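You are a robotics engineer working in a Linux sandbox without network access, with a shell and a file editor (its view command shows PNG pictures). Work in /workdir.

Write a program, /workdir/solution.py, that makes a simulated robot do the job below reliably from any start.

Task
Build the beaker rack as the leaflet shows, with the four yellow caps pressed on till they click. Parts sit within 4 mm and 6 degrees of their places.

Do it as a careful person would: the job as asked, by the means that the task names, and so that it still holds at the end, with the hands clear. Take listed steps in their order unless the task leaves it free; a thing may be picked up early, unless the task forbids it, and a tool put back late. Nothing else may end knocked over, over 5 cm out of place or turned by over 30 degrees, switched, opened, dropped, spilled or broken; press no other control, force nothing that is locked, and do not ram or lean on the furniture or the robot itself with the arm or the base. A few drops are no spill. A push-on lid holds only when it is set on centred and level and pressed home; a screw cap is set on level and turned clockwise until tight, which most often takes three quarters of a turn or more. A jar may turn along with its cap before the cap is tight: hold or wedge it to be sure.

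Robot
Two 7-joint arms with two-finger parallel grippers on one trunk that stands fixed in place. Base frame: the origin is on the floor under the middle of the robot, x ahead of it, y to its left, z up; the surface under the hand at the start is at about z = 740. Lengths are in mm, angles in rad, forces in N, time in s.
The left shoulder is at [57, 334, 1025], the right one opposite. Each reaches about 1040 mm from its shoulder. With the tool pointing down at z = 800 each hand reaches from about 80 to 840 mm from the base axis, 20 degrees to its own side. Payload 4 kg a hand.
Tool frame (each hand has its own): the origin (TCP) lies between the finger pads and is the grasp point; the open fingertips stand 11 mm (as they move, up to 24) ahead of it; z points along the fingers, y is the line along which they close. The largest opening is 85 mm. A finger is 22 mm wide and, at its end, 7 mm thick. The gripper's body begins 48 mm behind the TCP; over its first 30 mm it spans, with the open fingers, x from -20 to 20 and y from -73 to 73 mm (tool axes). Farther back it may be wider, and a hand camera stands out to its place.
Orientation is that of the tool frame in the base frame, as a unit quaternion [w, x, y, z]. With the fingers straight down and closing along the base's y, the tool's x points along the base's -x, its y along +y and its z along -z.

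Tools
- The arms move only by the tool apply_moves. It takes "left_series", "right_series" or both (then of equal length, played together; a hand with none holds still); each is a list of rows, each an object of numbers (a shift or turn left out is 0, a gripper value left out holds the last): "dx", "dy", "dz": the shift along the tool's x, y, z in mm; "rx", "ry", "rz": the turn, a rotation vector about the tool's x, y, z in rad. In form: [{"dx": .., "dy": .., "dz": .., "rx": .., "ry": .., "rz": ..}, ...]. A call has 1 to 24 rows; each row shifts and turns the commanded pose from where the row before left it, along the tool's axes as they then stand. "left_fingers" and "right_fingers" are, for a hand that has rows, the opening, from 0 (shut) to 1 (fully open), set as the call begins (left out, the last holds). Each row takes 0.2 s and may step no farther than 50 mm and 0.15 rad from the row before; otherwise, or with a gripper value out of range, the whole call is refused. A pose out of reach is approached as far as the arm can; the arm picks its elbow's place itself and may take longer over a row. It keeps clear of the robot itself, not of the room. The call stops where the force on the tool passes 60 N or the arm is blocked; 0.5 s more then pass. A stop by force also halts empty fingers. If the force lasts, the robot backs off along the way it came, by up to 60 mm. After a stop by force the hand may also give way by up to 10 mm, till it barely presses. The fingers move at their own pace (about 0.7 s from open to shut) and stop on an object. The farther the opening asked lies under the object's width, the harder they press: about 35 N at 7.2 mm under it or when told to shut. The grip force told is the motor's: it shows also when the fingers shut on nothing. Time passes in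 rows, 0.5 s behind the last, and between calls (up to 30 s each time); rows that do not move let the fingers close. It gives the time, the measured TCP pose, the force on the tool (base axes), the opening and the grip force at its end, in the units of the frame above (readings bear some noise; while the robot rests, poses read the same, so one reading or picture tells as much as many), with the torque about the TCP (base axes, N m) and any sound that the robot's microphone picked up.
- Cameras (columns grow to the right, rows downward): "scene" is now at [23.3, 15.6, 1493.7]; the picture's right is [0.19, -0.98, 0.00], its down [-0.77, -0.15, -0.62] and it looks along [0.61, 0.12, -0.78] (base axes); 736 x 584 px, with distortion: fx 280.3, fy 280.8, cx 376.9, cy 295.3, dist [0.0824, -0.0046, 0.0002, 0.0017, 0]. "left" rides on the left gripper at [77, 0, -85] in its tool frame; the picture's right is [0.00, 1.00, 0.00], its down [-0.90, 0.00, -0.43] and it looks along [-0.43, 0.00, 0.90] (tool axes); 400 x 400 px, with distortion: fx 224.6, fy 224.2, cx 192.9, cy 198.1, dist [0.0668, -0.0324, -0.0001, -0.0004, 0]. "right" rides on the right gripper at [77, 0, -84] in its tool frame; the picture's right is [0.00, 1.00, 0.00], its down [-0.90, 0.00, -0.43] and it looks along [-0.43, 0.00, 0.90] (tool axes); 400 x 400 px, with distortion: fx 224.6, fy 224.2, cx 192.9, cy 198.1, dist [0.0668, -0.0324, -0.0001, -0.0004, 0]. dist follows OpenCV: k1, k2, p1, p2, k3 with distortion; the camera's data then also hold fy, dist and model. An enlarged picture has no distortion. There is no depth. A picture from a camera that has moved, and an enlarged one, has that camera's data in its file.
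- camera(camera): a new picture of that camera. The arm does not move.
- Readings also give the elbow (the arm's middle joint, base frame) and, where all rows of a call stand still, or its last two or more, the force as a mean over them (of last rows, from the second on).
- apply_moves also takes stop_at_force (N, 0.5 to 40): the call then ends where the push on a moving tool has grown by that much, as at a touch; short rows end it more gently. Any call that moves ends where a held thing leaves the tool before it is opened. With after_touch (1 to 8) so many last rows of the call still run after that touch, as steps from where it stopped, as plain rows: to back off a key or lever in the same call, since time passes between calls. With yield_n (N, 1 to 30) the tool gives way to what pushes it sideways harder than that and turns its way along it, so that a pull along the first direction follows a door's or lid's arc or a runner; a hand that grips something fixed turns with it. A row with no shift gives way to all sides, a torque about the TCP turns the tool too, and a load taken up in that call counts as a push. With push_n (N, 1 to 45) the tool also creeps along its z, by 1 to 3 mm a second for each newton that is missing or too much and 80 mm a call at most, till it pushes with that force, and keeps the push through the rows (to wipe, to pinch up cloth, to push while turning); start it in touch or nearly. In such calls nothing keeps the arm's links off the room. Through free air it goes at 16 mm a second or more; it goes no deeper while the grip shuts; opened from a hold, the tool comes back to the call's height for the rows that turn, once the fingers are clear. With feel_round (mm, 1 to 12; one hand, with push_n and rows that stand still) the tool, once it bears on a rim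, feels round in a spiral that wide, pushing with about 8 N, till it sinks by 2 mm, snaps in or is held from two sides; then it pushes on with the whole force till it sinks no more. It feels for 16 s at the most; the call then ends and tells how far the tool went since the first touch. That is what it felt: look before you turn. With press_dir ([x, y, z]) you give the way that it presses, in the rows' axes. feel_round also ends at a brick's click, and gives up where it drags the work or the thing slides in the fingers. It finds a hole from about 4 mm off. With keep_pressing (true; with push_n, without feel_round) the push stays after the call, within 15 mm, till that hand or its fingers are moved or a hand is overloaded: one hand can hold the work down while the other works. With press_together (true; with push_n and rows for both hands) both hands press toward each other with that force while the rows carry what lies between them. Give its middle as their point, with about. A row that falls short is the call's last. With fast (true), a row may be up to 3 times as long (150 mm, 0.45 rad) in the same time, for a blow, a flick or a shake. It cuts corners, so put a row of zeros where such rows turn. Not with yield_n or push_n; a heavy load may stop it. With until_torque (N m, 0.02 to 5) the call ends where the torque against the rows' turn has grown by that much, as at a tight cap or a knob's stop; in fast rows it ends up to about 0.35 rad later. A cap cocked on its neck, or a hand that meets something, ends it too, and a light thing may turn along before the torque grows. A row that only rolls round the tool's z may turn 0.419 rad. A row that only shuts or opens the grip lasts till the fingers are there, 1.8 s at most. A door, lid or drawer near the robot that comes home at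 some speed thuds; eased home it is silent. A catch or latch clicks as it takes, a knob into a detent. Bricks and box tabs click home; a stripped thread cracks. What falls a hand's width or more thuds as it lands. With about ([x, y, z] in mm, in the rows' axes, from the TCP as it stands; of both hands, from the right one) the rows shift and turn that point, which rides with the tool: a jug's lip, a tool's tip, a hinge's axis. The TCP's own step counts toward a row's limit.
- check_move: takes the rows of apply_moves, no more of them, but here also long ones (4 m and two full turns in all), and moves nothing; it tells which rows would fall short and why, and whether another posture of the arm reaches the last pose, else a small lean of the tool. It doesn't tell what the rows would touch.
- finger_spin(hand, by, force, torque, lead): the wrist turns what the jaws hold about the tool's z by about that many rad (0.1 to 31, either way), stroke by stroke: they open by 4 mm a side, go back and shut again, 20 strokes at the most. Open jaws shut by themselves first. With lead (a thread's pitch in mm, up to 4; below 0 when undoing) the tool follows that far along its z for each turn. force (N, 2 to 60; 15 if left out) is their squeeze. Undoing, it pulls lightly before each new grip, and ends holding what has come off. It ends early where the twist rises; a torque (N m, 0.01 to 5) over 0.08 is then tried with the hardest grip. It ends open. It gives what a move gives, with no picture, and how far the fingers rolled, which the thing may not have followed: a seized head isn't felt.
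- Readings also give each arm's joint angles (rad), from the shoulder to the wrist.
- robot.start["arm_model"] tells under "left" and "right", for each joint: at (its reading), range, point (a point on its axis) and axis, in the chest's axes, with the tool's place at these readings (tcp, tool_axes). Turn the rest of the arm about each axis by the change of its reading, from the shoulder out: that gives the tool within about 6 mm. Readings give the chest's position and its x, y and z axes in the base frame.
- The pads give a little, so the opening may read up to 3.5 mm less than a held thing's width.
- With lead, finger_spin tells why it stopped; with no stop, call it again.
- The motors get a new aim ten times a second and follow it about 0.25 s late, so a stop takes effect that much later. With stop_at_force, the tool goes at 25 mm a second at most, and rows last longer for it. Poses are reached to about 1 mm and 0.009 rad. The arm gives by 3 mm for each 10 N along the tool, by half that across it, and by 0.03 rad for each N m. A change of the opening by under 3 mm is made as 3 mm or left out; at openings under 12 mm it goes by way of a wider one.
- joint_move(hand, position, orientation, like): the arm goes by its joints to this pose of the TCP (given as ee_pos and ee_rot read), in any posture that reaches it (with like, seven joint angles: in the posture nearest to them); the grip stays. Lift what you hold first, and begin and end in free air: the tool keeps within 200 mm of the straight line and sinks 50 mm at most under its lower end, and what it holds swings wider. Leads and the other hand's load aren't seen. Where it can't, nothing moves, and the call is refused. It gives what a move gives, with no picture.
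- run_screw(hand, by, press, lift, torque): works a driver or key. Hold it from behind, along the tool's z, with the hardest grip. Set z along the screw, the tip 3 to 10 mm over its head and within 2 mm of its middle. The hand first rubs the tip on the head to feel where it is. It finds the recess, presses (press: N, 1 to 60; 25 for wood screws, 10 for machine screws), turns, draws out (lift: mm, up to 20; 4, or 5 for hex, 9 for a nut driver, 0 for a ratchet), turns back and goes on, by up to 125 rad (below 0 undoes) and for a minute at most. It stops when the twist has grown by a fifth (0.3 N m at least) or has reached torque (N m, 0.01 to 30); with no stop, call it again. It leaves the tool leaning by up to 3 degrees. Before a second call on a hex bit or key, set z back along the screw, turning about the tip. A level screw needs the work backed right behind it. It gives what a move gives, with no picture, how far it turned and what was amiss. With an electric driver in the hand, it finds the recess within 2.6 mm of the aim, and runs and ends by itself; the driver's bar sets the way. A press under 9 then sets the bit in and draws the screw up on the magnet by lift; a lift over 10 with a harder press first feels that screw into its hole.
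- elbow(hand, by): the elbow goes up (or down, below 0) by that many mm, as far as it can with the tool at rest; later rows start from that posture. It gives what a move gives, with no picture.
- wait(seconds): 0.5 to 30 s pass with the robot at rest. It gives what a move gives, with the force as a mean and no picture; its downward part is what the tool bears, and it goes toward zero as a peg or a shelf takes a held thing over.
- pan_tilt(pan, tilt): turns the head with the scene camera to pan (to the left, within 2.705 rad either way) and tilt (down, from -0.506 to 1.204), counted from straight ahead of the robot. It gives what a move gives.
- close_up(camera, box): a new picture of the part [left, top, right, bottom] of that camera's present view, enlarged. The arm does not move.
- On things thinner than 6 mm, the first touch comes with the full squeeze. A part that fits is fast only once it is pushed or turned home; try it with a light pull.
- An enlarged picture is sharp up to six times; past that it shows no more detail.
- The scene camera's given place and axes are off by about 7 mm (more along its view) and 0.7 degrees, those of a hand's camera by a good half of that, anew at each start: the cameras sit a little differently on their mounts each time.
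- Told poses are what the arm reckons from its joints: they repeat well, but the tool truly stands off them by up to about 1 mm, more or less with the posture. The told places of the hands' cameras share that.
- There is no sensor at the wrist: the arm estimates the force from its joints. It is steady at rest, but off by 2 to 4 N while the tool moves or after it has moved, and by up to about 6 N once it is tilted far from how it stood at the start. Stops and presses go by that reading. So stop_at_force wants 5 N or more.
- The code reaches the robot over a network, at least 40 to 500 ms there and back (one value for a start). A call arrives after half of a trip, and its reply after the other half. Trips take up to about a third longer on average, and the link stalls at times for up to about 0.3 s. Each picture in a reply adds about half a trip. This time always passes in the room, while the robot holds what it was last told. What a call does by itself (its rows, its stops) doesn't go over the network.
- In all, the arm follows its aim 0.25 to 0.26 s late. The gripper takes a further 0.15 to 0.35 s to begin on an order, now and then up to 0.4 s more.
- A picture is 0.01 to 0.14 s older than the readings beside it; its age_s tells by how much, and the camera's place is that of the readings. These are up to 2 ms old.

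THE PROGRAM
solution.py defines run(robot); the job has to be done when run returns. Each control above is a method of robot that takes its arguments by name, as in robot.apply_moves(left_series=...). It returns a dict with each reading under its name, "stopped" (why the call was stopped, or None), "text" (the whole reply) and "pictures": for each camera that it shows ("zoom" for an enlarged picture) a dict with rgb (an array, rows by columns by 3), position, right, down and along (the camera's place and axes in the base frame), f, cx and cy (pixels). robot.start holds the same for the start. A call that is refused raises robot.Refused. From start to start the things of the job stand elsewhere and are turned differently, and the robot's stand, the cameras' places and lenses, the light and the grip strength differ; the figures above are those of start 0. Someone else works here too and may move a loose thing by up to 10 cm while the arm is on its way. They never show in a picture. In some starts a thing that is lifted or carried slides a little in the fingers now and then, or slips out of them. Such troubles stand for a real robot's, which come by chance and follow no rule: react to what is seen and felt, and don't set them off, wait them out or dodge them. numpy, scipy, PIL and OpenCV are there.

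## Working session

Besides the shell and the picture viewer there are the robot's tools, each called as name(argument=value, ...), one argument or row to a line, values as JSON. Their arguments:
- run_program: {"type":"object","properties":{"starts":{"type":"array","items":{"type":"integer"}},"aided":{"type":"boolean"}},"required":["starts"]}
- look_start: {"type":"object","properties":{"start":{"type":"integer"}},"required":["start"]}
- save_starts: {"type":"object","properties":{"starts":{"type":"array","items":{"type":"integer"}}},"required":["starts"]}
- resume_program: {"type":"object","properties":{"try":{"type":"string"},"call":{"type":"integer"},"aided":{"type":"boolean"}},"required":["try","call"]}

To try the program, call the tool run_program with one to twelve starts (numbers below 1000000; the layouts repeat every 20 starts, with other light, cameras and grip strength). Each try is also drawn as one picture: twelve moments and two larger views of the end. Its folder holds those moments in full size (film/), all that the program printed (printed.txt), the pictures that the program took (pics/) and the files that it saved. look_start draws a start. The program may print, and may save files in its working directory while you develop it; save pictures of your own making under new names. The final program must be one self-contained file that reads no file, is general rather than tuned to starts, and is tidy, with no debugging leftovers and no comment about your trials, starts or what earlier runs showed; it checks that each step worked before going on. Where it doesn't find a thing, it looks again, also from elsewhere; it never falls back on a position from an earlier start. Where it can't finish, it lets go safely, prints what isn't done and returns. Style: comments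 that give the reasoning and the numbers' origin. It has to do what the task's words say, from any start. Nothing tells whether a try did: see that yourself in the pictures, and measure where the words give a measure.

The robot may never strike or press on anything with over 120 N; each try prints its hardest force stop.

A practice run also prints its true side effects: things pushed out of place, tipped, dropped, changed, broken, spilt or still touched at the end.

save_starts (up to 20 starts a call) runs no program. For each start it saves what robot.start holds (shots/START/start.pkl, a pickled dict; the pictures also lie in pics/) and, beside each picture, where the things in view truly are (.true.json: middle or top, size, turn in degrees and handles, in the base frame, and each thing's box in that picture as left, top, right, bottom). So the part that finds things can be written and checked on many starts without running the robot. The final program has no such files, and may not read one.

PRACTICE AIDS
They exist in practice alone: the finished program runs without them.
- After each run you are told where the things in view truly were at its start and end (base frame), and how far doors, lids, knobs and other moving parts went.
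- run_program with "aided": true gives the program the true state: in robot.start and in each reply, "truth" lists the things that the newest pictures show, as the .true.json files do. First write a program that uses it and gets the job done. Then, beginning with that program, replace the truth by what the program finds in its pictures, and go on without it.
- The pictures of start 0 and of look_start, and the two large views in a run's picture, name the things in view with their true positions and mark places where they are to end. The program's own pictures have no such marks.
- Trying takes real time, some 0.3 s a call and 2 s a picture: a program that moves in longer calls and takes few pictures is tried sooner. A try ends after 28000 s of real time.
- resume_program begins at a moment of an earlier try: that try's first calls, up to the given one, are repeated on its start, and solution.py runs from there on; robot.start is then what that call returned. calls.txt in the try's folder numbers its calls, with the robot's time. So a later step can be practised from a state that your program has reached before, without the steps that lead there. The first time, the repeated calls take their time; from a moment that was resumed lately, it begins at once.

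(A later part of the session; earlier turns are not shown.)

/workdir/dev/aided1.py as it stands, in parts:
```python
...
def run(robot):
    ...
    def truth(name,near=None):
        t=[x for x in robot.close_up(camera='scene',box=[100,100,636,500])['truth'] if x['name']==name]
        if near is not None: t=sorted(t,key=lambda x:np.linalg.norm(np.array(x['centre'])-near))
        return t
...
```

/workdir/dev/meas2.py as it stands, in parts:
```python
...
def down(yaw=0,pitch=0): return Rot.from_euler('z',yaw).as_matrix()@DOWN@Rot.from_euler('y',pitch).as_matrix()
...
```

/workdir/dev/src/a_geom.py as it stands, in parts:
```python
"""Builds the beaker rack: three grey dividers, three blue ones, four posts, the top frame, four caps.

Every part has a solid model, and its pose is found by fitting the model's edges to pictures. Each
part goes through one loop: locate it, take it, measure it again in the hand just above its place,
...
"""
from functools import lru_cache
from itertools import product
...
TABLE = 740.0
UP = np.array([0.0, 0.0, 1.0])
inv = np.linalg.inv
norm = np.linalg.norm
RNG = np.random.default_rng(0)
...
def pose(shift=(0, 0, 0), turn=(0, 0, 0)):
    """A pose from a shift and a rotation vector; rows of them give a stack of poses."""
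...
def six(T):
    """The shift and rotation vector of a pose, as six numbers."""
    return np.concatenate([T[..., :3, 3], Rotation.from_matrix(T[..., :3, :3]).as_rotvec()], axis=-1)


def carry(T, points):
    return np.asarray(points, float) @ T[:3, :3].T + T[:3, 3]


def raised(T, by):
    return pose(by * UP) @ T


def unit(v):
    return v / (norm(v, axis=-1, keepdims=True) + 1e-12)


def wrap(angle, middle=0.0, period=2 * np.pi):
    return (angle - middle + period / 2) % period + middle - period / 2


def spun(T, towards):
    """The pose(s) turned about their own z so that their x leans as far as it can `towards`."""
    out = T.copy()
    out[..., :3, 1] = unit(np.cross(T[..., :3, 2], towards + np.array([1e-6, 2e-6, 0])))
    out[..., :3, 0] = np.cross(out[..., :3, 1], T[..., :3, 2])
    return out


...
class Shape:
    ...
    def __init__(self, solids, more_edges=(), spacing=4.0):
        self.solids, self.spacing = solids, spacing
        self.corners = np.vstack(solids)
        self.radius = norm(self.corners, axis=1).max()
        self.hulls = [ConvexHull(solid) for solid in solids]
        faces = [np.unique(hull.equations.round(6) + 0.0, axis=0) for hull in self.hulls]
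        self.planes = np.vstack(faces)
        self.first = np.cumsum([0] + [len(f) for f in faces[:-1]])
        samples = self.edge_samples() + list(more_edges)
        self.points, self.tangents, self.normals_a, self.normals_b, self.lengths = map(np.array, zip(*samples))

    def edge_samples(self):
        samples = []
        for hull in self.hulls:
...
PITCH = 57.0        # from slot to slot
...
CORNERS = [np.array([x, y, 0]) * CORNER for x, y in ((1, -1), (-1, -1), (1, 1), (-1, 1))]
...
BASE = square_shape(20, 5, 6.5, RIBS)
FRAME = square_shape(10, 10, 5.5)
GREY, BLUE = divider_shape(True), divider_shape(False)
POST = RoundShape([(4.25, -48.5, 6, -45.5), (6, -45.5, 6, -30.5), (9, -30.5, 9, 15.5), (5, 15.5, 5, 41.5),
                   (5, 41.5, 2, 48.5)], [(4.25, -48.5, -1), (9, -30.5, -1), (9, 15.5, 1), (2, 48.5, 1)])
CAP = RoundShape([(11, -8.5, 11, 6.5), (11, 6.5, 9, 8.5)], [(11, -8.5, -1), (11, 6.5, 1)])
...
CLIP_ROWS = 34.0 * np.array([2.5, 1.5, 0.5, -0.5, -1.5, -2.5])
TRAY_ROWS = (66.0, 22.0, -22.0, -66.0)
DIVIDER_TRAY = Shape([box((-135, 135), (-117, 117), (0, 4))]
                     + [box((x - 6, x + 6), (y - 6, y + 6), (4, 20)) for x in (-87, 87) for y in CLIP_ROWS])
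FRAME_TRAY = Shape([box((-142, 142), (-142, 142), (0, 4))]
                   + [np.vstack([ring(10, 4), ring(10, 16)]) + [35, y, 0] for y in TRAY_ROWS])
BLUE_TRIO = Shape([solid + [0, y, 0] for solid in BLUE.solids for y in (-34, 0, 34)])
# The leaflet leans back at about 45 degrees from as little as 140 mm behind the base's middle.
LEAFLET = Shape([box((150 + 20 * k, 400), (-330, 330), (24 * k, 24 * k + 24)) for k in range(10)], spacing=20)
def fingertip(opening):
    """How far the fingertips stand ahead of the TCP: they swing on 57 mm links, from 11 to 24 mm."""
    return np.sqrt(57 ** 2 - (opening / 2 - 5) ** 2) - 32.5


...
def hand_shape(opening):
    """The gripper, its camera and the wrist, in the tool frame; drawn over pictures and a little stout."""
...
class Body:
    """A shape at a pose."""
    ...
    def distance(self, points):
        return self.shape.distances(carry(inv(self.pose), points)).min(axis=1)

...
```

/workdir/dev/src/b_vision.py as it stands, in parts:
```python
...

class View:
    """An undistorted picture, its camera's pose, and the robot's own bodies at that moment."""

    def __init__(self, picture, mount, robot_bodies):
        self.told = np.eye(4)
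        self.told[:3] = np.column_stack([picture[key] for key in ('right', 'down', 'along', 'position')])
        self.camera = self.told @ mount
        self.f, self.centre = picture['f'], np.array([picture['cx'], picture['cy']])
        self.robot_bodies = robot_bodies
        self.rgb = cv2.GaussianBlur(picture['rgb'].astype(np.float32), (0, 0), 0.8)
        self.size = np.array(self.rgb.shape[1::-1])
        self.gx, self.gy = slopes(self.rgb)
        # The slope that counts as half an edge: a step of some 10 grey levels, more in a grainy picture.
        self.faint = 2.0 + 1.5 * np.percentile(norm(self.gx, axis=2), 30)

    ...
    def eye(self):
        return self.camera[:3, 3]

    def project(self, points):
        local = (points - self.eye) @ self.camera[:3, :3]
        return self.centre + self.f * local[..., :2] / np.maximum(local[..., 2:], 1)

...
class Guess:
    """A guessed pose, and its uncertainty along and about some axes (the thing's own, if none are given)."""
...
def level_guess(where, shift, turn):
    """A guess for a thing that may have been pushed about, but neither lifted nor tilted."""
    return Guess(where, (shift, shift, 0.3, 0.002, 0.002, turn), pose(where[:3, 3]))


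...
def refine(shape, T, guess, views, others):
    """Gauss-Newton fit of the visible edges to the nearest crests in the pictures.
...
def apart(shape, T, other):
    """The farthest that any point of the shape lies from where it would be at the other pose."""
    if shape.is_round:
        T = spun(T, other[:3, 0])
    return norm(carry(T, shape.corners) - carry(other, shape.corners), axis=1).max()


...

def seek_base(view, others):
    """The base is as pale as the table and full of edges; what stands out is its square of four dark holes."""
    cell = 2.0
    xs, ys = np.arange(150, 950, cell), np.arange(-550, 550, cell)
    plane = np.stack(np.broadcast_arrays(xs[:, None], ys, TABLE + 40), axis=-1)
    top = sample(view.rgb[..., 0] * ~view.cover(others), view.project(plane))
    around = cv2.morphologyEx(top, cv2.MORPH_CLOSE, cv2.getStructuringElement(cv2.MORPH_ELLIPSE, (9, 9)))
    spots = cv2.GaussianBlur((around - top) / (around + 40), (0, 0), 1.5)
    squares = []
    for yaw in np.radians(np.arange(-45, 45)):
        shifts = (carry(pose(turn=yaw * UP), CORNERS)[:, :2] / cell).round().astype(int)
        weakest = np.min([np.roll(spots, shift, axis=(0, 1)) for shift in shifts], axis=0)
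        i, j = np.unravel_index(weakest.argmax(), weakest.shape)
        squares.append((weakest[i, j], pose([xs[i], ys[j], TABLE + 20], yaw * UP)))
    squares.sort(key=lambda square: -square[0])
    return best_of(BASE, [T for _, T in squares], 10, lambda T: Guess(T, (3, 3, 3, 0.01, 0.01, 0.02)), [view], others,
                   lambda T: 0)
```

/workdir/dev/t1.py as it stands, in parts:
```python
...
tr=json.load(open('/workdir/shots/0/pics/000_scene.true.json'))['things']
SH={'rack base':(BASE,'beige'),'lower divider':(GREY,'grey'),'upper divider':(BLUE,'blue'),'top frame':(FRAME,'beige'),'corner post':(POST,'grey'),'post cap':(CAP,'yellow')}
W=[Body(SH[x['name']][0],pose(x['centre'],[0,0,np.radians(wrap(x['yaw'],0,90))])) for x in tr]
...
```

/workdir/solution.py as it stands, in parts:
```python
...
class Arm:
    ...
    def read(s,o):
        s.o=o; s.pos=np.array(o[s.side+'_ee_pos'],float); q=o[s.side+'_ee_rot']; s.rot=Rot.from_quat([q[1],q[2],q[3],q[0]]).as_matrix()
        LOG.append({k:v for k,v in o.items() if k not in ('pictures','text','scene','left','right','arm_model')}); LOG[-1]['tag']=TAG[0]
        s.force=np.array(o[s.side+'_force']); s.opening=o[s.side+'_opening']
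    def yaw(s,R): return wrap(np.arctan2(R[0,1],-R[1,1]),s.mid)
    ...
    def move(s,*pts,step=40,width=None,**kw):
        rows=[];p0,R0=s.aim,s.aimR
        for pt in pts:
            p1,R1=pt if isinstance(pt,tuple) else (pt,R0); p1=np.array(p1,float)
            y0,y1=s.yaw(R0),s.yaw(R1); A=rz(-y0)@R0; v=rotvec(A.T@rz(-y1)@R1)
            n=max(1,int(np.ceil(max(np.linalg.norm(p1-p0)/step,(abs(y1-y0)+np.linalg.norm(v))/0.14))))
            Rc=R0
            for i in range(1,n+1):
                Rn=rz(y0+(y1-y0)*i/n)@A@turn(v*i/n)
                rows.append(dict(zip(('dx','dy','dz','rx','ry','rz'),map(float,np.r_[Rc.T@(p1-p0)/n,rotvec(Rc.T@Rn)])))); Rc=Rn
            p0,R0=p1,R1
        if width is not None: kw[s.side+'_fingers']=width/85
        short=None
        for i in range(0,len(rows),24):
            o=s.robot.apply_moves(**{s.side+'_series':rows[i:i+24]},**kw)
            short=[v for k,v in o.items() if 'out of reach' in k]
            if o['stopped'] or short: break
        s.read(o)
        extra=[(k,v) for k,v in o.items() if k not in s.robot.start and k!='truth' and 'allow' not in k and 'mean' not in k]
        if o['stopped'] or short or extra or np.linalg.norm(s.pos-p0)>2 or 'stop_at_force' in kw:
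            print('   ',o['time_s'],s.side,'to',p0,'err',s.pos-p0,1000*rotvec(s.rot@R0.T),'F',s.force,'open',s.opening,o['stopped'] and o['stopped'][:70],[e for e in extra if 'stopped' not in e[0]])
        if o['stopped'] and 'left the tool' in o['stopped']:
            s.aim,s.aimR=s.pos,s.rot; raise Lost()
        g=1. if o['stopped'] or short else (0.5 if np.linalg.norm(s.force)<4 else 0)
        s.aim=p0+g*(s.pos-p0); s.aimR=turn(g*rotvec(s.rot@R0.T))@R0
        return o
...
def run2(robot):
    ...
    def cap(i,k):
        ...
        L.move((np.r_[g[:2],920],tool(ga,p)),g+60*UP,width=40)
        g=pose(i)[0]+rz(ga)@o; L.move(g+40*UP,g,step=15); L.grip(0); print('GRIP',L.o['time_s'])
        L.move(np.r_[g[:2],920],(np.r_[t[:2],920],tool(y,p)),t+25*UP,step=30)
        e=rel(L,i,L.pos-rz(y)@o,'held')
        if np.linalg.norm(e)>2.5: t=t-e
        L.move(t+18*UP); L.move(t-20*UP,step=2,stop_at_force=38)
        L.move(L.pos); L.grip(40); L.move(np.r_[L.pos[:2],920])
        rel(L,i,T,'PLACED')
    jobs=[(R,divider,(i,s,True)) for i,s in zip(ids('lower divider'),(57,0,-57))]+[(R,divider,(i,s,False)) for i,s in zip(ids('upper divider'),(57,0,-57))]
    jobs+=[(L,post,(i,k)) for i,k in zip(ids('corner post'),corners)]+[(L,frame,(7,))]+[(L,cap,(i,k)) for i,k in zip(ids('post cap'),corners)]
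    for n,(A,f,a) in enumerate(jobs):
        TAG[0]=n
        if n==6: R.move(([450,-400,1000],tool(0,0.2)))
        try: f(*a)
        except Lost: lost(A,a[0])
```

```bash
cd /workdir/dev/src; cat > c_arm.py <<'E'

# ----------------------------------------------------------------------------------------- arms

class Trouble(Exception):
    """A step did not go as planned, so the part has to be looked for and taken anew."""


def tool(position, yaw, pitch=0.0):
    """Fingers down, the camera's side towards `yaw`; a positive pitch tips the fingers that way."""
    return pose(position, yaw * UP) @ pose(turn=(np.pi, 0, 0)) @ pose(turn=(0, pitch, 0))


def way_out(T):
    """The steepest way up along which open pads slide off what lies between them."""
    return unit(UP - T[2, 1] * T[:3, 1])


def backed_off(T, by):
    return pose(by * way_out(T)) @ T


class Arm:
    # From the robot's arm model: upper arm, forearm, and the wrist's distance behind the TCP.
    UPPER, FORE, WRIST = 421.0, 314.0, 309.5

    def __init__(self, robot, side):
        self.robot, self.side, self.sign = robot, side, 1 if side == 'left' else -1
        start = robot.start
        self.shoulder = start['chest position'] + np.dot(start['arm_model'][side]['point'][1], start['chest axes'])
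        self.heard = ''
        self.read(start)
        self.aim = self.pose
        self.lens = inv(self.pose) @ camera_pose(start['pictures'][side])

    def read(self, reply):
        w, x, y, z = reply[self.side + '_ee_rot']
        self.pose = pose(reply[self.side + '_ee_pos'], Rotation.from_quat([x, y, z, w]).as_rotvec())
        self.force, self.opening = np.array(reply[self.side + '_force']), reply[self.side + '_opening']
        self.heard += str(reply.get('heard', ''))

    @property
    def body(self):
        return Body(hand_shape(round(self.opening)), self.pose)

    def yaw(self, T):
        """The camera side's azimuth, unwrapped about the middle of the last joint's range."""
        return wrap(np.arctan2(T[0, 1], -T[1, 1]), -0.5 * self.sign)

    def bearing(self, point):
        return np.arctan2(*(point - self.shoulder)[1::-1])

    def strain(self, T):
        """A cost that grows as a tool pose nears the arm's limits; 5 or more means that it won't do."""
        line = T[:3, 3] - self.WRIST * T[:3, 2] - self.shoulder
        span = norm(line)
        # The elbow stands above the line from shoulder to wrist; the wrist bends 2.04 rad at most.
        sag = np.arccos(np.clip((span ** 2 + self.FORE ** 2 - self.UPPER ** 2) / (2 * span * self.FORE), -1, 1))
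        forearm = np.cos(sag) * unit(line) - np.sin(sag) * unit(UP - line[2] * line / span ** 2)
        bend, tilt = np.arccos(np.clip(forearm @ T[:3, 2], -1, 1)), np.arccos(np.clip(-T[2, 2], -1, 1))
        twist = abs(self.yaw(T) - np.arctan2(line[1], line[0]) + 0.2 * self.sign)
        limits = ((span, 685, 728), (-span, -300, -255), (bend, 1.7, 1.98), (twist, 2.2, 2.85), (tilt, 0.85, 1.25))
        return 0.05 * twist + sum(5 * max(0, (value - easy) / (most - easy)) ** 2 for value, easy, most in limits)

    def between(self, A, B, step):
        """Poses from A to B. The yaw goes the way that keeps the last joint in range, not the shortest."""
        yaw_a, yaw_b = self.yaw(A), self.yaw(B)
        lean_a, lean_b = (pose(turn=-yaw * UP) @ pose(-T[:3, 3]) @ T for yaw, T in ((yaw_a, A), (yaw_b, B)))
        lean = six(inv(lean_a) @ lean_b)[3:]
        count = int(max(norm(B[:3, 3] - A[:3, 3]) / step, (abs(yaw_b - yaw_a) + norm(lean)) / 0.14)) + 1
        share = np.arange(1, count + 1)[:, None] / count
        return list(pose(A[:3, 3] + share * (B - A)[:3, 3], (yaw_a + share * (yaw_b - yaw_a)) * UP)
                    @ lean_a @ pose(turn=share * lean))

    def move(self, *goals, step=40.0, opening=None, **options):
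        """Goes through the goals in straight lines; returns whether a touch has ended the move."""
        path = [self.aim]
        for goal in goals:
            path += self.between(path[-1], goal, step)
        rows = [dict(zip(('dx', 'dy', 'dz', 'rx', 'ry', 'rz'), map(float, six(inv(a) @ b)))) for a, b in zip(path, path[1:])]
        if opening is not None:
            options[self.side + '_fingers'] = opening / 85
        for first in range(0, len(rows), 24):
            reply = self.robot.apply_moves(**{self.side + '_series': rows[first:first + 24]}, **options)
            self.read(reply)
            stopped, short = reply['stopped'], any('out of reach' in key for key in reply)
            if stopped or short:
                self.aim = self.pose
                if short or 'stop_at_force' not in options or 'left the tool' in stopped:
                    raise Trouble(stopped or 'out of reach')
                return True
        # Rows are relative, so errors would add up: while nothing pushes, the aim leans to the reading.
        self.aim = path[-1] @ pose(*np.split(six(inv(path[-1]) @ self.pose) * (0.5 if norm(self.force) < 4 else 0), 2))
        return False

    def grip(self, opening):
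        self.read(self.robot.apply_moves(**{self.side + '_series': [{'dx': 0.0}], self.side + '_fingers': opening / 85}))

    def unwind(self):
        """Goes to a pose beside the work, with the last joint in the middle of its range."""
        self.aim = tool((450, 430 * self.sign, 1030), 0)
        x, y, z, w = Rotation.from_matrix(self.aim[:3, :3]).as_quat()
        self.read(self.robot.joint_move(hand=self.side, position=list(map(float, self.aim[:3, 3])),
                                        orientation=list(map(float, (w, x, y, z))), like=[0, 0.2, 0, 1.8, 0, 1.1, 0]))

    def sighting(self, target, yaw, pitch, distance):
        """The tool pose from which the camera sees a point 0.2 rad above its axis, clear of the fingers."""
        T = tool((0, 0, 0), yaw, pitch)
        camera = T @ self.lens
        sight = np.cos(0.2) * camera[:3, 2] - np.sin(0.2) * camera[:3, 1]
        return pose(target - distance * sight - camera[:3, 3]) @ T

    def vantage(self, target, swing, pitch, distance):
        """A sighting swung aside from the arm's own direction, as far as the arm's reach allows."""
        options = [(1 - share + more, self.sighting(target, self.bearing(target) + share * swing, pitch + more, distance))
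                   for share in (1, 0.8, 0.6, 0.4) for more in (0, 0.15, 0.3, 0.45)]
        return min(options, key=lambda option: option[0] + self.strain(option[1]))[1]

E
cat > d_parts.py <<'E'

# ------------------------------------------------------------------------------ parts and grasps

Grasp = namedtuple('Grasp', 'pose width opening cost')      # the tool's pose in the part's frame
Kind = namedtuple('Kind', 'name shape colour turns lead_in grasps')
Plan = namedtuple('Plan', 'cost arm grasp pick place')


def grasp(point, yaw, pitch, bite, width, opening, cost=0.0, turned=np.eye(4)):
    """A grasp whose fingertips reach `bite` past a point. A slight pitch is best: the camera then looks down."""
    T = pose(point) @ turned @ tool((0, 0, 0), yaw, pitch) @ pose((bite - fingertip(width)) * UP)
    return Grasp(T, width, opening, cost + abs(pitch - 0.25))


def bite_for(depth, pitch):
    """The bite at which a pitched pad's lower corner, which has a 4 mm chamfer, goes just so deep."""
    c, s = abs(np.cos(pitch)), abs(np.sin(pitch))
    return (depth - 11 * s + 4 * min(c, s)) / c


PITCHES = (0.25, 0.15, 0.35, 0.05, 0.45, -0.1, 0.55, -0.25, 0.65)
# A post or cap that lies on its side is taken at 45 degrees, and stands once the hand has swung to
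# the other 45 degrees. One that stands on its head needs two such swings.
SWINGS = np.pi / 4 * np.array([1, -1, 3, -3])

# Dividers go by their faces, in the middle if they may; a blue one half a cell aside, since the
# fingers have to fit between the grey ones.
FACE_GRASPS = [grasp((x, 0, 10), 0, p, 12, 4, 18, abs(x) / 100) for x in (0, PITCH / 2, -PITCH / 2) for p in PITCHES]
# One that has fallen flat goes by its long edges, far enough aside to leave room for the other hand.
EDGE_GRASPS = [grasp((x, 0, 0), 0, p, bite, 56, opening, 2 * abs(p) - bite / 20 - opening / 100, pose(turn=(roll, 0, 0)))
               for x in (30, -30) for roll in (np.pi / 2, -np.pi / 2) for p in (0, 0.2, -0.2)
               for bite in (9, 5, 1.5) for opening in (70, 62)]
POST_GRASPS = ([grasp((0, 0, -4), 0, p, 12, 18, 36) for p in PITCHES]
               + [grasp((0, 0, z), 0, p, 3.5, 18, opening, 1 - opening / 100) for p in SWINGS for z in (-4, 6) for opening in (36, 26)])
# Caps and the frame are taken as deep as they may be: the pads end 2 to 3 mm above their undersides.
CAP_GRASPS = [grasp((0, 0, 0), 0, p, bite_for(6.5, p), 22, opening, 1 - opening / 50)
              for p in (*PITCHES, *SWINGS) for opening in (40, 30)]
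FRAME_GRASPS = [grasp((0, 115, 0), yaw, p, bite_for(7.5, p), 10, 30, p) for yaw in (0, np.pi) for p in (0.15, 0.05, 0.3, -0.1)]

# `turns` is how many turns about its upright a part may be set in by; `lead_in` is how far above its
# seat it first meets the ribs, the grey dividers, the hole's rim or the pins' tips.
GREY_DIVIDER = Kind('grey divider', GREY, 'grey', 2, 35, FACE_GRASPS)
BLUE_DIVIDER = Kind('blue divider', BLUE, 'blue', 2, 56, FACE_GRASPS)
CORNER_POST = Kind('post', POST, 'grey', 24, 20, POST_GRASPS)
TOP_FRAME = Kind('top frame', FRAME, 'beige', 4, 32, FRAME_GRASPS)
POST_CAP = Kind('cap', CAP, 'yellow', 24, 11, CAP_GRASPS)


class Part(Body):
    """A piece of the kit: where it is believed to be, and its seat in the base's frame."""

    def __init__(self, kind, where, seat):
        super().__init__(kind.shape, where, kind.colour)
        self.kind, self.seat, self.first_pose = kind, seat, where
        self.known, self.seated = True, False
        self.symmetries = pose(turn=np.arange(kind.turns)[:, None] * 2 * np.pi / kind.turns * UP)

    def nearest(self, T):
        """Of the poses that look the same as T, the one nearest to the part's present turn."""
        if self.shape.is_round:
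            return spun(T, self.pose[:3, 0])
        return max(T @ self.symmetries, key=lambda same: same[:3, 0] @ self.pose[:3, 0])


def clearance(hand, bodies):
    """The least gap between a hand and the table or any of these bodies."""
    points = carry(hand.pose, hand.shape.points)
    gap = points[:, 2].min() - TABLE
    for body in bodies:
        near = points[norm(points - body.pose[:3, 3], axis=1) < body.shape.radius + 5]
        if len(near):
            theirs = carry(body.pose, body.shape.points)
            gap = min(gap, body.distance(near).min(), hand.distance(theirs).min())
    return gap


def height_map(bodies):
    """A function that gives the height of the highest thing within 16 mm of each point."""
    def cells(points):
        return np.clip((points[:, :2] + [0, 1000]) / 4, 0, 499).round().astype(np.int32)

    heights = np.full((500, 500), TABLE, np.float32)
    for solid in sorted((carry(b.pose, s) for b in bodies for s in b.shape.solids), key=lambda s: s[:, 2].max()):
        cv2.fillConvexPoly(heights, cv2.convexHull(cells(solid)), float(solid[:, 2].max()))
    heights = cv2.dilate(heights, np.ones((9, 9), np.uint8))
    return lambda points: heights[tuple(cells(points).T[::-1])]

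E
cat > e_job.py <<'E'

# -------------------------------------------------------------------------------------- the job

class Job:
    SEEN = 0.33         # a right fit has 0.45 or more of its edges borne out, a wrong one mostly under 0.25
    ABOVE = 20.0        # the gap under a carried part: a slide in the fingers may take up 15 mm of it
    ATTEMPTS = 8

    def __init__(self, robot):
        self.robot = robot
        self.arms = [Arm(robot, 'right'), Arm(robot, 'left')]
        self.mounts = {camera: np.eye(4) for camera in ('scene', 'left', 'right')}
        self.base, self.parts, self.furniture = None, [], []
        self.held = {}          # for each hand that holds something: the part and its pose in the tool frame
        self.blocked = []       # tool poses that were tried in vain

    def other(self, arm):
        return self.arms[1 - self.arms.index(arm)]

    def things(self, but=None):
        return [body for body in [self.base, *self.furniture, *self.parts] if body is not but]

    # ---- looking

    def look(self, arm, centre, radius):
        """A picture by a hand's camera (or the scene's, for None), enlarged to a ball about a point."""
        name = arm.side if arm else 'scene'
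        lens = self.robot.start['pictures'][name]
        camera = (arm.pose @ arm.lens if arm else camera_pose(lens)) @ self.mounts[name]
        x, y, depth = carry(inv(camera), centre)
        slope = np.array([x, y]) / depth
        middle = [lens['cx'], lens['cy']] + lens['f'] * slope * (1 + lens['dist'][0] * slope @ slope)
        size = np.array(lens['rgb'].shape[1::-1])
        half = size * np.clip(lens['f'] * radius / depth / size.min(), 1 / 12, 1 / 2)   # sharp up to six times
        middle = np.clip(middle, half, size - half)
        reply = self.robot.close_up(camera=name, box=[int(round(v)) for v in (*(middle - half), *(middle + half))])
        return View(reply['pictures']['zoom'], self.mounts[name], [a.body for a in self.arms])

    def look_from(self, arm, centre, radius, swing, pitch, distance):
        self.travel(arm, arm.vantage(centre, swing, pitch, distance), opening=85)
        return self.look(arm, centre, radius)

    def survey(self):
        """Finds the base, calibrates the cameras on it, and finds the parts on their trays."""
        for arm in self.arms:
            arm.unwind()
        self.calibrate()
        centre = self.base.pose[:3, 3]
        view = self.look(None, centre, 420)

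        def find_level(shape, colour, z, others):
            where = np.c_[RNG.uniform(-250, 250, 40000), RNG.uniform(-550, 550, 40000), np.zeros(40000)]
            seeds = pose(where + [*centre[:2], z], RNG.uniform(-0.8, 0.8, (40000, 1)) * UP)
            return seek(shape, colour, seeds, (20, 20, 0.3, 0.002, 0.002, 0.2), [view], others)[0]

        frame = find_level(FRAME, 'beige', TABLE + 14, [self.base])
        rows = find_level(BLUE_TRIO, 'blue', TABLE + 32, [self.base]) @ pose((0, 51, 0))
        self.furniture += [Body(FRAME_TRAY, raised(frame, -14)), Body(DIVIDER_TRAY, raised(rows, -32))]
        # The leaflet's order. Seen from above, its blue dividers run away from the reader. The seats'
        # heights over the base's middle follow from its floor (5 mm) and the posts' shoulders.
        slots = (PITCH, 0, -PITCH)
        self.parts = (
            [Part(GREY_DIVIDER, rows @ pose((0, y, 0)), pose((x, 0, 13), np.pi / 2 * UP)) for y, x in zip(CLIP_ROWS[:3], slots)]
            + [Part(BLUE_DIVIDER, rows @ pose((0, y, 0)), pose((0, slot, 13))) for y, slot in zip(CLIP_ROWS[3:], slots)]
            + [Part(CORNER_POST, frame @ pose((35, y, 38.5)), pose(c + 48.5 * UP)) for y, c in zip(TRAY_ROWS, CORNERS)]
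            + [Part(TOP_FRAME, frame, pose(75 * UP))]
            + [Part(POST_CAP, frame @ pose((-35, y, -1.5)), pose(c + 94.5 * UP)) for y, c in zip(TRAY_ROWS, CORNERS)])

    def calibrate(self):
        """Works out how the cameras truly sit, from the base as seen from three sides by each hand."""
        view = self.look(None, np.array([550, 0, TABLE]), 420)
        rough, quality = seek_base(view, [])
        if quality < self.SEEN:
            raise Trouble('the base was not found')
        self.base = Body(BASE, rough, 'beige')
        self.furniture = [Body(LEAFLET, pose((*rough[:2, 3], TABLE)))]
        centre = rough[:3, 3] + 20 * UP
        views = [('scene', self.look(None, centre, 190))]
        for arm in self.arms:
            views += [(arm.side, self.look_from(arm, centre, 190, swing * arm.sign, pitch, 300))
                      for swing, pitch in ((-1.4, 0.35), (0, 0.7), (1.4, 0.35))]
            self.stand_by(arm)
        sights = [(name, view, *seek_base(view, [])) for name, view in views]
        sights = [(name, view, view.project(carry(T, BASE.corners[::11]))) for name, view, T, quality in sights
                  if quality > self.SEEN and apart(BASE, T, rough) < 50]

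        def unpack(x):
            return (pose((x[0], x[1], TABLE + 20), x[2] * UP),
                    {name: pose(m[:3], m[3:]) for name, m in zip(self.mounts, x[3:].reshape(3, 6))})

        def misfit(x):
            base, mounts = unpack(x)
            errors = [x[3:] / np.tile([5, 5, 8, 0.01, 0.01, 0.01], 3)]      # how far off the mounts are said to be
            for name, view, seen in sights:
                view.camera = view.told @ mounts[name]
                errors.append((view.project(carry(base, BASE.corners[::11])) - seen).ravel())
            return np.concatenate(errors)

        start = np.r_[six(rough)[[0, 1, 5]], np.zeros(18)]
        self.base.pose, self.mounts = unpack(least_squares(misfit, start, x_scale='jac', loss='soft_l1').x)

    def views_of_rack(self, arm, part):
        """Pictures by all three cameras, brought to agree on where the base is.

        The arms know their places to a millimetre or so only, which is half of what the parts allow.
        Returns the views, and the correction that was needed for this arm's.
        """
        centre, others = part.pose[:3, 3], self.things(but=self.base)
        scene = self.look(None, self.base.pose[:3, 3] + 40 * UP, 175)
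        where, quality = fit(BASE, 'beige', level_guess(self.base.pose, 2, 0.01), [scene], others)
        if quality < self.SEEN:
            where, quality = seek_base(scene, [])
            if quality < self.SEEN:
                raise Trouble('the base is out of sight')
            where = refine(BASE, where, level_guess(tool_level(where), 3, 0.02), [scene], others)[0]
        where = tool_level(where)
        for body in [p for p in self.parts if p.seated] + [self.base]:
            body.pose = where @ inv(self.base.pose) @ body.pose
        views = [scene]
        for looker in (self.other(arm), arm):
            view = self.look(looker, centre - 20 * UP, max(part.shape.radius + 45, 100))
            seen, quality = fit(BASE, 'beige', Guess(where, (1.5, 1.5, 1, 0.003, 0.003, 0.006)), [view], others)
            correction = where @ inv(seen) if quality > self.SEEN else np.eye(4)
            view.camera = correction @ view.camera
            views.append(view)
        return views, correction

    def find(self, part):
        """Looks for a part that may lie in any way: first near where it was last, then farther out."""
        others = self.things(but=part)
        for reach in (110, 220, 400):
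            centre = np.r_[part.pose[:2, 3], TABLE + 25]
            arm = self.arms[int(centre[1] > self.base.pose[1, 3])]
            for each in self.arms:
                self.stand_by(each)
            radius = reach + part.shape.radius
            views = [self.look(None, centre, radius)]
            views += [self.look_from(arm, centre, radius, swing, 0.45, 200 + radius / 2) for swing in (-1.2, 1.2)]
            T, quality = seek(part.shape, part.colour, strewn(part.shape, centre, reach), (20, 20, 20, 0.5, 0.5, 0.5), views, others)
            if quality < 0.7 * self.SEEN:
                continue
            radius = part.shape.radius + 40
            views = [self.look_from(arm, T[:3, 3], radius, swing, 0.5, 250) for swing in (1.4, 0, -1.4)]
            T, quality = fit(part.shape, part.colour, Guess(T, np.r_[3, 3, 3, 3 / part.shape.levers]), views, others)
            if quality > self.SEEN:
                part.pose, part.known = T, True
                return
        raise Trouble('it was not found')

    # ---- moving

    def travel(self, arm, goal, opening=None):
        """Up, across and down, no higher than the hand and its load need to clear what lies between."""
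        points = hand_shape(round(opening or arm.opening)).points[::4]
        part, in_hand = self.held.get(arm, (None, None))
        if part:
            points = np.vstack([points, carry(in_hand, part.shape.points)])
        height = height_map(self.things(but=part))
        level = max(T[2, 3] + (height(carry(T, points)) - carry(T, points)[:, 2]).max() + self.ABOVE
                    for T in [arm.aim] + arm.between(arm.aim, goal, 25))
        stops = [raised(T, level - T[2, 3]) for T in (arm.aim, goal) if level > T[2, 3] + 1]
        try:
            arm.move(*stops, goal, goal, step=30 if part else 45, opening=opening)
        finally:
            if part:
                part.pose = arm.pose @ in_hand

    def stand_by(self, arm):
        """The idle hand waits on its own side, out of the way, with its camera on the rack."""
        T = arm.sighting(self.base.pose[:3, 3] + 40 * UP, arm.sign * np.pi / 2, -0.7, 450)
        if abs(T - arm.aim).max() > 10:
            self.travel(arm, T, opening=85)

    def best_pose(self, arm, poses, grasp, bodies, part=None):
        """The cheapest of these tool poses, for the arm's reach and the room about the fingers."""
        def ease(T):
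            tried = sum(norm((T - B)[:3, 3]) < 12 and abs(T - B)[:3, :3].max() < 0.2 for B in self.blocked)
            return max(arm.strain(T), arm.strain(backed_off(T, 75))) + 1.5 * tried

        best = (np.inf, None)
        for cost, T in sorted(((ease(T), T) for T in poses), key=lambda option: option[0]):
            if cost >= min(best[0], 5):
                break
            gap = min(clearance(Body(hand_shape(grasp.opening), T), bodies + [part] * bool(part)),
                      clearance(Body(hand_shape(grasp.width), T), bodies))
            cost += 0.1 * max(0, 4 - gap) + (5 if gap < 0.3 else 0)
            if cost < best[0]:
                best = (cost, T)
        return best

    def plan(self, part, grasps, places, arms):
        """The arm and grasp that suit both the part as it lies and one of the tool poses `places(arm, grasp, pick)`."""
        best = Plan(5, None, None, None, None)
        options = [(g.cost + 0.003 * max(0, arm.sign * (self.base.pose - part.pose)[1, 3]), arm, g) for arm in arms for g in grasps]
        least = min(option[0] for option in options)
        for cost, arm, g in sorted(options, key=lambda option: option[0]):
            if cost - least >= best.cost:
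                break
            bodies = self.things(but=part) + [self.other(arm).body] * (self.other(arm) in self.held)
            pick_cost, pick = self.best_pose(arm, part.pose @ part.symmetries @ g.pose, g, bodies, part)
            if cost - least + pick_cost < best.cost:
                place_cost, place = self.best_pose(arm, places(arm, g, pick), g, self.things(but=part))
                if cost - least + pick_cost + place_cost < best.cost:
                    best = Plan(cost - least + pick_cost + place_cost, arm, g, pick, place)
        return best if best.arm else None

    def take(self, part, plan):
        """Grips the part, after a last look from just above it, since it may have been moved meanwhile."""
        arm, giver = plan.arm, self.other(plan.arm)
        if giver not in self.held:
            self.stand_by(giver)
        self.travel(arm, backed_off(plan.pick, 75), opening=plan.grasp.opening)
        views = [self.look(arm, part.pose[:3, 3], part.shape.radius + 40)]
        guess = level_guess(part.pose, 4, 0.025)
        if giver in self.held:
            views.append(self.look(giver, part.pose[:3, 3], part.shape.radius + 40))
            guess = held_guess(part.pose, giver.pose)
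        where, quality = fit(part.shape, part.colour, guess, views, self.things(but=part))
        if quality < self.SEEN:
            raise Trouble('it is not where it was')
        pick, part.pose = where @ inv(part.pose) @ plan.pick, where
        arm.move(backed_off(pick, 40))
        if arm.move(pick, step=5, stop_at_force=10):
            if norm((arm.pose - pick)[:3, 3]) > 4:
                self.blocked.append(pick)
                raise Trouble('something is in the way of the fingers')
            # The fingertips advance as they close, and must not dig into what they have touched.
            arm.move(backed_off(arm.pose, 0.5 + fingertip(plan.grasp.width) - fingertip(plan.grasp.opening)))
        arm.grip(0)
        if abs(arm.opening - plan.grasp.width) > min(3.5, plan.grasp.width / 2):
            self.blocked.append(pick)
            raise Trouble('the fingers missed it')
        self.held[arm] = (part, inv(pick) @ part.pose)
        if giver in self.held:
            del self.held[giver]
            giver.grip(85)
            giver.move(giver.aim @ pose(-70 * UP))
            self.stand_by(giver)
        else:
            arm.move(backed_off(arm.aim, 20), step=10)

    def let_go(self, arm, opening):
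        self.held.pop(arm, None)
        arm.grip(opening)
        arm.move(backed_off(arm.aim, 20), backed_off(arm.aim, 70), step=20)

    def insert(self, part, plan):
        """Lines the held part up over its seat by sight, lowers it till it touches, and lets go."""
        arm, above = plan.arm, part.kind.lead_in + self.ABOVE
        self.travel(arm, raised(plan.place, above))
        for _ in range(6):
            views, correction = self.views_of_rack(arm, part)
            guess = held_guess(correction @ arm.pose @ self.held[arm][1], correction @ arm.pose)
            part.pose, quality = fit(part.shape, part.colour, guess, views, self.things(but=part))
            if quality < self.SEEN:
                raise Trouble('it is not seen in the hand')
            self.held[arm] = (part, inv(correction @ arm.pose) @ part.pose)
            seat = part.nearest(self.base.pose @ part.seat)
            hover = raised(seat, above) @ inv(part.pose) @ arm.aim
            if apart(part.shape, part.pose, raised(seat, above)) > 5:
                arm.move(hover, hover, step=15)     # a large correction is checked by another look
                part.pose = raised(seat, above)
                continue
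            floor = (raised(seat, 0) @ inv(part.pose) @ arm.pose)[2, 3]
            arm.move(hover, raised(hover, 6 - self.ABOVE), step=10)
            arm.move(raised(hover, -above - 4), step=3, stop_at_force=8)
            if arm.pose[2, 3] - floor < 2.5:
                part.pose = seat
                self.let_go(arm, plan.grasp.opening)
                return
            arm.move(hover, hover, step=15)
        raise Trouble('it does not go in')

    def check(self, arm, part):
        """Looks whether the part sits; the task allows 4 mm."""
        views, _ = self.views_of_rack(arm, part)
        guess = Guess(part.nearest(self.base.pose @ part.seat), np.r_[2, 2, 3, 1.5 / part.shape.levers])
        part.pose, quality = fit(part.shape, part.colour, guess, views, self.things(but=part))
        if quality < self.SEEN or apart(part.shape, part.pose, guess.pose) > 3.5:
            raise Trouble('it does not sit')
        part.seated = True

    def click(self, arm, cap):
        """Presses a cap home with the shut fingertips: between the pads it would slide before it clicks."""
        top = cap.pose[:3, 3] + 8.5 * UP
        poses = [tool(top, arm.yaw(arm.aim) + turn, pitch) @ pose((7 * (pitch > 0), 0, -fingertip(0)))
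                 for pitch in (0, 0.15, 0.3, 0.45) for turn in (0, 0.5, -0.5)]
        press = min(poses, key=lambda T: arm.strain(raised(T, 20)) + 3 * norm(T[:2, 2]))
        for force in (30, 40, 40):
            if 'snap' in arm.heard:
                return
            arm.move(raised(press, 30), raised(press, 6), opening=0, step=15)
            arm.move(raised(press, -17), step=1.5, stop_at_force=force)
            arm.move(raised(press, 30), step=15)
        if 'snap' not in arm.heard:
            raise Trouble('it does not click')

    def install(self, part):
        def seats(arm, g, pick):
            return self.base.pose @ part.seat @ part.symmetries @ g.pose

        if not part.known:
            self.find(part)
        plan = self.plan(part, part.kind.grasps, seats, self.arms)
        if not plan:
            raise Trouble('there is no way to take it')
        plan.arm.heard = ''
        self.take(part, plan)
        self.insert(part, plan)
        self.check(plan.arm, part)
        if part.kind is POST_CAP:
            self.click(plan.arm, part)

    def build(self):
        self.survey()
        for part in self.parts:
            for attempt in range(self.ATTEMPTS):
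                try:
                    self.install(part)
                    break
                except Trouble as trouble:
                    print(f'{part.kind.name}: {trouble}')
                    part.known = part.seated = False
                    for arm in self.arms:
                        if arm.aim[2, 3] < 950:
                            self.let_go(arm, min(85, arm.opening + 14))
            else:
                print(f'Not done: the {part.kind.name} and all that comes after it.')
                break
        for arm in self.arms:
            self.stand_by(arm)


def tool_level(T):
    return pose((*T[:2, 3], TABLE + 20), np.arctan2(T[1, 0], T[0, 0]) * UP)


def held_guess(where, hand):
    """A held part may have slid and turned between the pads, but hardly across them."""
    return Guess(where, (4, 1, 5, 0.015, 0.06, 0.012), hand)


def strewn(shape, centre, reach, count=40000):
    """Random poses about a point: standing, lying or leaning, a little above the table."""
    tilt = np.where(RNG.random(count) < 0.5, RNG.choice([0, 0.5, 0.5, 1], count), RNG.random(count)) * np.pi
    slope = RNG.normal(0, 0.12, count)
    turn = Rotation.from_euler('ZYX', np.c_[RNG.uniform(-np.pi, np.pi, count), slope, tilt])
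    poses = pose(centre + RNG.normal(0, reach / 2, (count, 3)), turn.as_rotvec())
    poses[:, 2, 3] = TABLE + RNG.exponential(18, count) - (poses[:, 2, :3] @ shape.corners.T).min(1)
    return poses


def run(robot):
    Job(robot).build()
E
python - <<'E'
s=open('a_geom.py').read()
s=s.replace("from functools import","from collections import namedtuple\nfrom functools import")
s=s.replace("map(np.array, zip(*samples))\n","""map(np.array, zip(*samples))
        squares = (self.points ** 2).mean(0)
        self.levers = np.sqrt(squares.sum() - squares)      # how far a turn of 1 rad about each axis moves the edges
""")
open('a_geom.py','w').write(s)
s=open('b_vision.py').read()
s=s.replace('''        self.told = np.eye(4)
        self.told[:3] = np.column_stack([picture[key] for key in ('right', 'down', 'along', 'position')])
''','''        self.told = camera_pose(picture)
''')
s=s.replace('''class View:''','''def camera_pose(picture):
    axes = np.column_stack([picture[key] for key in ('right', 'down', 'along')])
    return pose(picture['position'], Rotation.from_matrix(axes).as_rotvec())


class View:''')
open('b_vision.py','w').write(s)
E
cat > z_hooks.py <<'E'


# ======================================================================== development hooks
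import pickle, time, traceback, builtins, os
np.set_printoptions(suppress=True, precision=1, linewidth=200)
STATE = dict(n=0, t=0, truth=None, t0=time.time(), fits=0)
def log(*a): open('log.txt', 'a').write('%6.1f %5.0f ' % (STATE['t'], time.time() - STATE['t0']) + ' '.join(map(str, a)) + '\n')
def print(*a): log('PRINT', *a); builtins.print('%.0f' % STATE['t'], *[str(x)[:70] for x in a])
NAMES = {id(BASE): 'BASE', id(FRAME): 'FRAME', id(GREY): 'GREY', id(BLUE): 'BLUE', id(POST): 'POST', id(CAP): 'CAP', id(BLUE_TRIO): 'BLUE_TRIO',
         id(LEAFLET): 'LEAFLET', id(FRAME_TRAY): 'FRAME_TRAY', id(DIVIDER_TRAY): 'DIVIDER_TRAY'}
TN = dict(BASE='rack base', FRAME='top frame', GREY='lower divider', BLUE='upper divider', POST='corner post', CAP='post cap', BLUE_TRIO='upper divider')
def desc(T): s = six(T); return '%.1f %.1f %.1f | %.1f %.1f %.1f' % (*s[:3], *np.degrees(s[3:]))
def versus(name, T):
    c = [x for x in STATE['truth'] or [] if x['name'] == TN[name]]
    if not c: return ''
    x = min(c, key=lambda x: norm(T[:3, 3] - x['centre']))
    return 'ERR %s yaw %.1f tilt %.1f/%s' % (T[:3, 3] - x['centre'], wrap(np.degrees(np.arctan2(T[1, 0], T[0, 0])) - x['yaw'], 0, 90) * (name not in 'POST CAP'), np.degrees(np.arccos(np.clip(T[2, 2], -1, 1))), x['tilt'])
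class Spy:
    def __init__(s, r): s.r = r; s.start = r.start; s.Refused = r.Refused; STATE['truth'] = r.start.get('truth')
    def __getattr__(s, name):
        def call(**kw):
            o = getattr(s.r, name)(**kw); STATE['n'] += 1; STATE['t'] = o.get('time_s', STATE['t'])
            if o.get('truth'): STATE['truth'] = o['truth']
            extra = {k: str(v)[:90] for k, v in o.items() if k not in s.start and k != 'truth' and 'allow' not in k and 'mean' not in k and name != 'close_up' and 'stopped' not in k}
            if name != 'close_up' and (o['stopped'] or extra or 'stop_at_force' in kw):
                side = 'left' if 'left_series' in kw or kw.get('hand') == 'left' else 'right'
                log('  call', STATE['n'], side, o.get(side + '_ee_pos'), 'F', o.get(side + '_force'), o.get(side + '_opening'), (o['stopped'] or '')[:80], extra or '')
            return o
        return call
_vinit = View.__init__
def vinit(self, picture, mount, bodies):
    _vinit(self, picture, mount, bodies); self.no = STATE['n']
    d = {k: v for k, v in picture.items() if k != 'rgb'}; d['png'] = cv2.imencode('.png', picture['rgb'])[1]
    d['hands'] = [(b.pose, round(a.opening)) for b, a in zip(bodies, STATE['job'].arms)]; d['mount'] = mount; d['truth'] = STATE['truth']
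    pickle.dump(d, open('v%03d.pkl' % self.no, 'wb'))
View.__init__ = vinit
def record(kind, shape, views, others, args, res, t):
    name = NAMES[id(shape)]; STATE['fits'] += 1
    pickle.dump(dict(no=STATE['fits'], kind=kind, shape=name, views=[(v.no, v.camera) for v in views], others=[(NAMES[id(b.shape)], b.pose, b.colour) for b in others],
                     args=args, res=res, truth=STATE['truth'], where=traceback.extract_stack()[-3].name), open('fits.pkl', 'ab'))
    log(' #%d' % STATE['fits'], kind, name, [v.no for v in views], 'q %.2f' % res[1], desc(res[0]), versus(name, res[0]), '%.1fs' % (time.time() - t))
_fit, _seek, _seek_base = fit, seek, seek_base
def fit(shape, colour, guess, views, others):
    t = time.time(); r = _fit(shape, colour, guess, views, others); record('fit', shape, views, others, (colour, guess.pose, guess.spread, guess.pose @ guess.pivot), r, t); return r
def seek(shape, colour, seeds, spread, views, others):
    t = time.time(); r = _seek(shape, colour, seeds, spread, views, others); record('seek', shape, views, others, (colour, seeds[:, :3, 3].mean(0), seeds[:, :2, 3].std(), spread), r, t); return r
def seek_base(view, others):
    t = time.time(); r = _seek_base(view, others); record('seek_base', BASE, [view], others, (), r, t); return r
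def traced(name):
    f = getattr(Job, name)
    def g(self, *a, **k):
        t = time.time(); part = next((x for x in a if isinstance(x, Part)), None)
        if name != 'plan': log(name.upper(), part and part.kind.name, part and self.parts.index(part), 'call', STATE['n'])
        r = f(self, *a, **k)
        if name == 'plan': log('PLAN', r and ('%.2f' % r.cost, r.arm.side, r.grasp[1:3], 'pick', r.pick[:3, 3], 'yaw %.0f' % np.degrees(r.arm.yaw(r.pick)), (100 * r.pick[:3, 2]).round(), 'place yaw %.0f' % np.degrees(r.arm.yaw(r.place)), (100 * r.place[:3, 2]).round()), '%.1fs' % (time.time() - t))
        if name == 'calibrate': log('MOUNTS', {k: desc(v) for k, v in self.mounts.items()}, versus('BASE', self.base.pose))
        return r
    setattr(Job, name, g)
for _n in ('calibrate', 'plan', 'take', 'insert', 'check', 'find', 'click', 'hand_over', 'lay_down'):
    if hasattr(Job, _n): traced(_n)
_jinit = Job.__init__
def jinit(self, robot): STATE['job'] = self; _jinit(self, robot)
Job.__init__ = jinit
_run = run
def run(robot):
    try: _run(Spy(robot))
    except Exception: log(traceback.format_exc()); builtins.print(traceback.format_exc()[-500:])
    log('END calls', STATE['n'])
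    for x in STATE['truth'] or []: log('  ', x['name'], x['centre'], x['yaw'], x['tilt'])
E
cd ..; cat > build.sh <<'E'
#!/bin/bash
# build.sh [extra hook files]: dev build with logging
cd /workdir/dev; cat src/[a-y]_*.py > sol.py; cat sol.py src/z_hooks.py "$@" > ../solution.py; python -c "
import sys; sys.path.insert(0,'/workdir'); import solution"; rm -rf /workdir/__pycache__
E
chmod +x build.sh; ./build.sh
```

```text
(no output)
```

run_program(
  starts=[0],
  aided=true,
)

```text
start 0: the program ran to its end; ended at 45 s after 14 calls; force stops 0; side effects: none; picture: runs/012_start0/film.png
truly, at the start (base frame, mm): rack base middle [463.0, 50.0, 760.0], turned -89.0 degrees; lower divider middle [433.0, -153.0, 772.0], turned 3.0 degrees; upper divider middle [438.0, -255.0, 772.0], turned 3.0 degrees; lower divider middle [435.0, -187.0, 772.0], turned 3.0 degrees; upper divider middle [440.0, -289.0, 772.0], turned 3.0 degrees; lower divider middle [437.0, -221.0, 772.0], turned 3.0 degrees; upper divider middle [441.0, -323.0, 772.0], turned 3.0 degrees; top frame middle [465.0, 348.0, 754.0], turned -93.0 degrees; corner post middle [503.0, 413.0, 792.0], turned -93.0 degrees; corner post middle [501.0, 369.0, 792.0], turned -93.0 degrees; corner post middle [499.0, 325.0, 792.0], turned -93.0 degrees; corner post middle [497.0, 281.0, 792.0], turned -93.0 degrees; post cap middle [433.0, 416.0, 752.0], turned 87.0 degrees; post cap middle [431.0, 372.0, 752.0], turned 87.0 degrees; post cap middle [429.0, 328.0, 752.0], turned 87.0 degrees; post cap middle [427.0, 284.0, 752.0], turned 87.0 degrees
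truly, at the end (base frame, mm): rack base middle [463.0, 50.0, 760.0], turned -89.0 degrees; lower divider middle [433.0, -153.0, 772.0], turned 3.0 degrees; upper divider middle [438.0, -255.0, 772.0], turned 3.0 degrees; lower divider middle [435.0, -187.0, 772.0], turned 3.0 degrees; upper divider middle [440.0, -289.0, 772.0], turned 3.0 degrees; lower divider middle [437.0, -221.0, 772.0], turned 3.0 degrees; upper divider middle [441.0, -323.0, 772.0], turned 3.0 degrees; top frame middle [465.0, 348.0, 754.0], turned -93.0 degrees; corner post middle [503.0, 413.0, 792.0], turned -93.0 degrees; corner post middle [501.0, 369.0, 792.0], turned -93.0 degrees; corner post middle [499.0, 325.0, 792.0], turned -93.0 degrees; corner post middle [497.0, 281.0, 792.0], turned -93.0 degrees; post cap middle [433.0, 416.0, 752.0], turned 87.0 degrees; post cap middle [431.0, 372.0, 752.0], turned 87.0 degrees; post cap middle [429.0, 328.0, 752.0], turned 87.0 degrees; post cap middle [427.0, 284.0, 752.0], turned 87.0 degrees
ution.py", line 786, in look_from
    self.travel(arm, arm.vantage(centre, swing, pitch, distance), opening=85)
    ~~~~~~~~~~~^^^^^^^^^^^^^^^^^^^^^^^^^^^^^^^^^^^^^^^^^^^^^^^^^^^^^^^^^^^^^^
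  File "solution.py", line 909, in travel
    arm.move(*stops, goal, goal, step=30 if part else 45, opening=opening)
    ~~~~~~~~^^^^^^^^^^^^^^^^^^^^^^^^^^^^^^^^^^^^^^^^^^^^^^^^^^^^^^^^^^^^^^
  File "solution.py", line 631, in move
    raise Trouble(stopped or 'out of reach')
<run_path>.Trouble: out of reach
```

```bash
cd /workdir; head -12 runs/012_start0/log.txt | cut -c1-260; cut -c1-400 runs/012_start0/calls.txt | tail -8; wc -l dev/sol.py
```

```text
  15.1     7 CALIBRATE None None call 2
  15.1     9  #1 seek_base BASE [3] q 0.68 469.1 65.4 755.1 | 0.6 -0.5 0.6 ERR [ 6.1 15.4 -4.9] yaw -0.4 tilt 0.8/0 0.3s
  44.7    26   call 14 left [370.4, 140.4, 934.4] F [1.0, 2.6, -1.1] 85.1  {'left hand out of reach, approached as far as the arm can': 'row 12 (row 12: joint 4 at its end (1 is at the shoulder); short by 5.0 mm and 0.035 rad)'}
  44.7    26 Traceback (most recent call last):
  File "solution.py", line 1166, in run
    try: _run(Spy(robot))
         ~~~~^^^^^^^^^^^^
  File "solution.py", line 1100, in run
    Job(robot).build()
    ~~~~~~~~~~~~~~~~^^
  File "solution.py", line 1061, in build
    self.survey()
7 25.9 s apply_moves
8 26.2 s close_up
9 30.7 s apply_moves
10 31.2 s close_up
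11 35.4 s apply_moves
12 39.9 s apply_moves
13 40.3 s close_up
14 44.7 s apply_moves
1100 dev/sol.py
```

```bash
cd /workdir/dev; python - <<'E'
s=open('src/c_arm.py').read()
s=s.replace("options = [(1 - share + more, self","options = [(abs(more) - share, self").replace("for more in (0, 0.15, 0.3, 0.45)]","for more in np.arange(-0.45, 0.5, 0.15)]")
open('src/c_arm.py','w').write(s)
E
./build.sh
```

```text
(no output)
```

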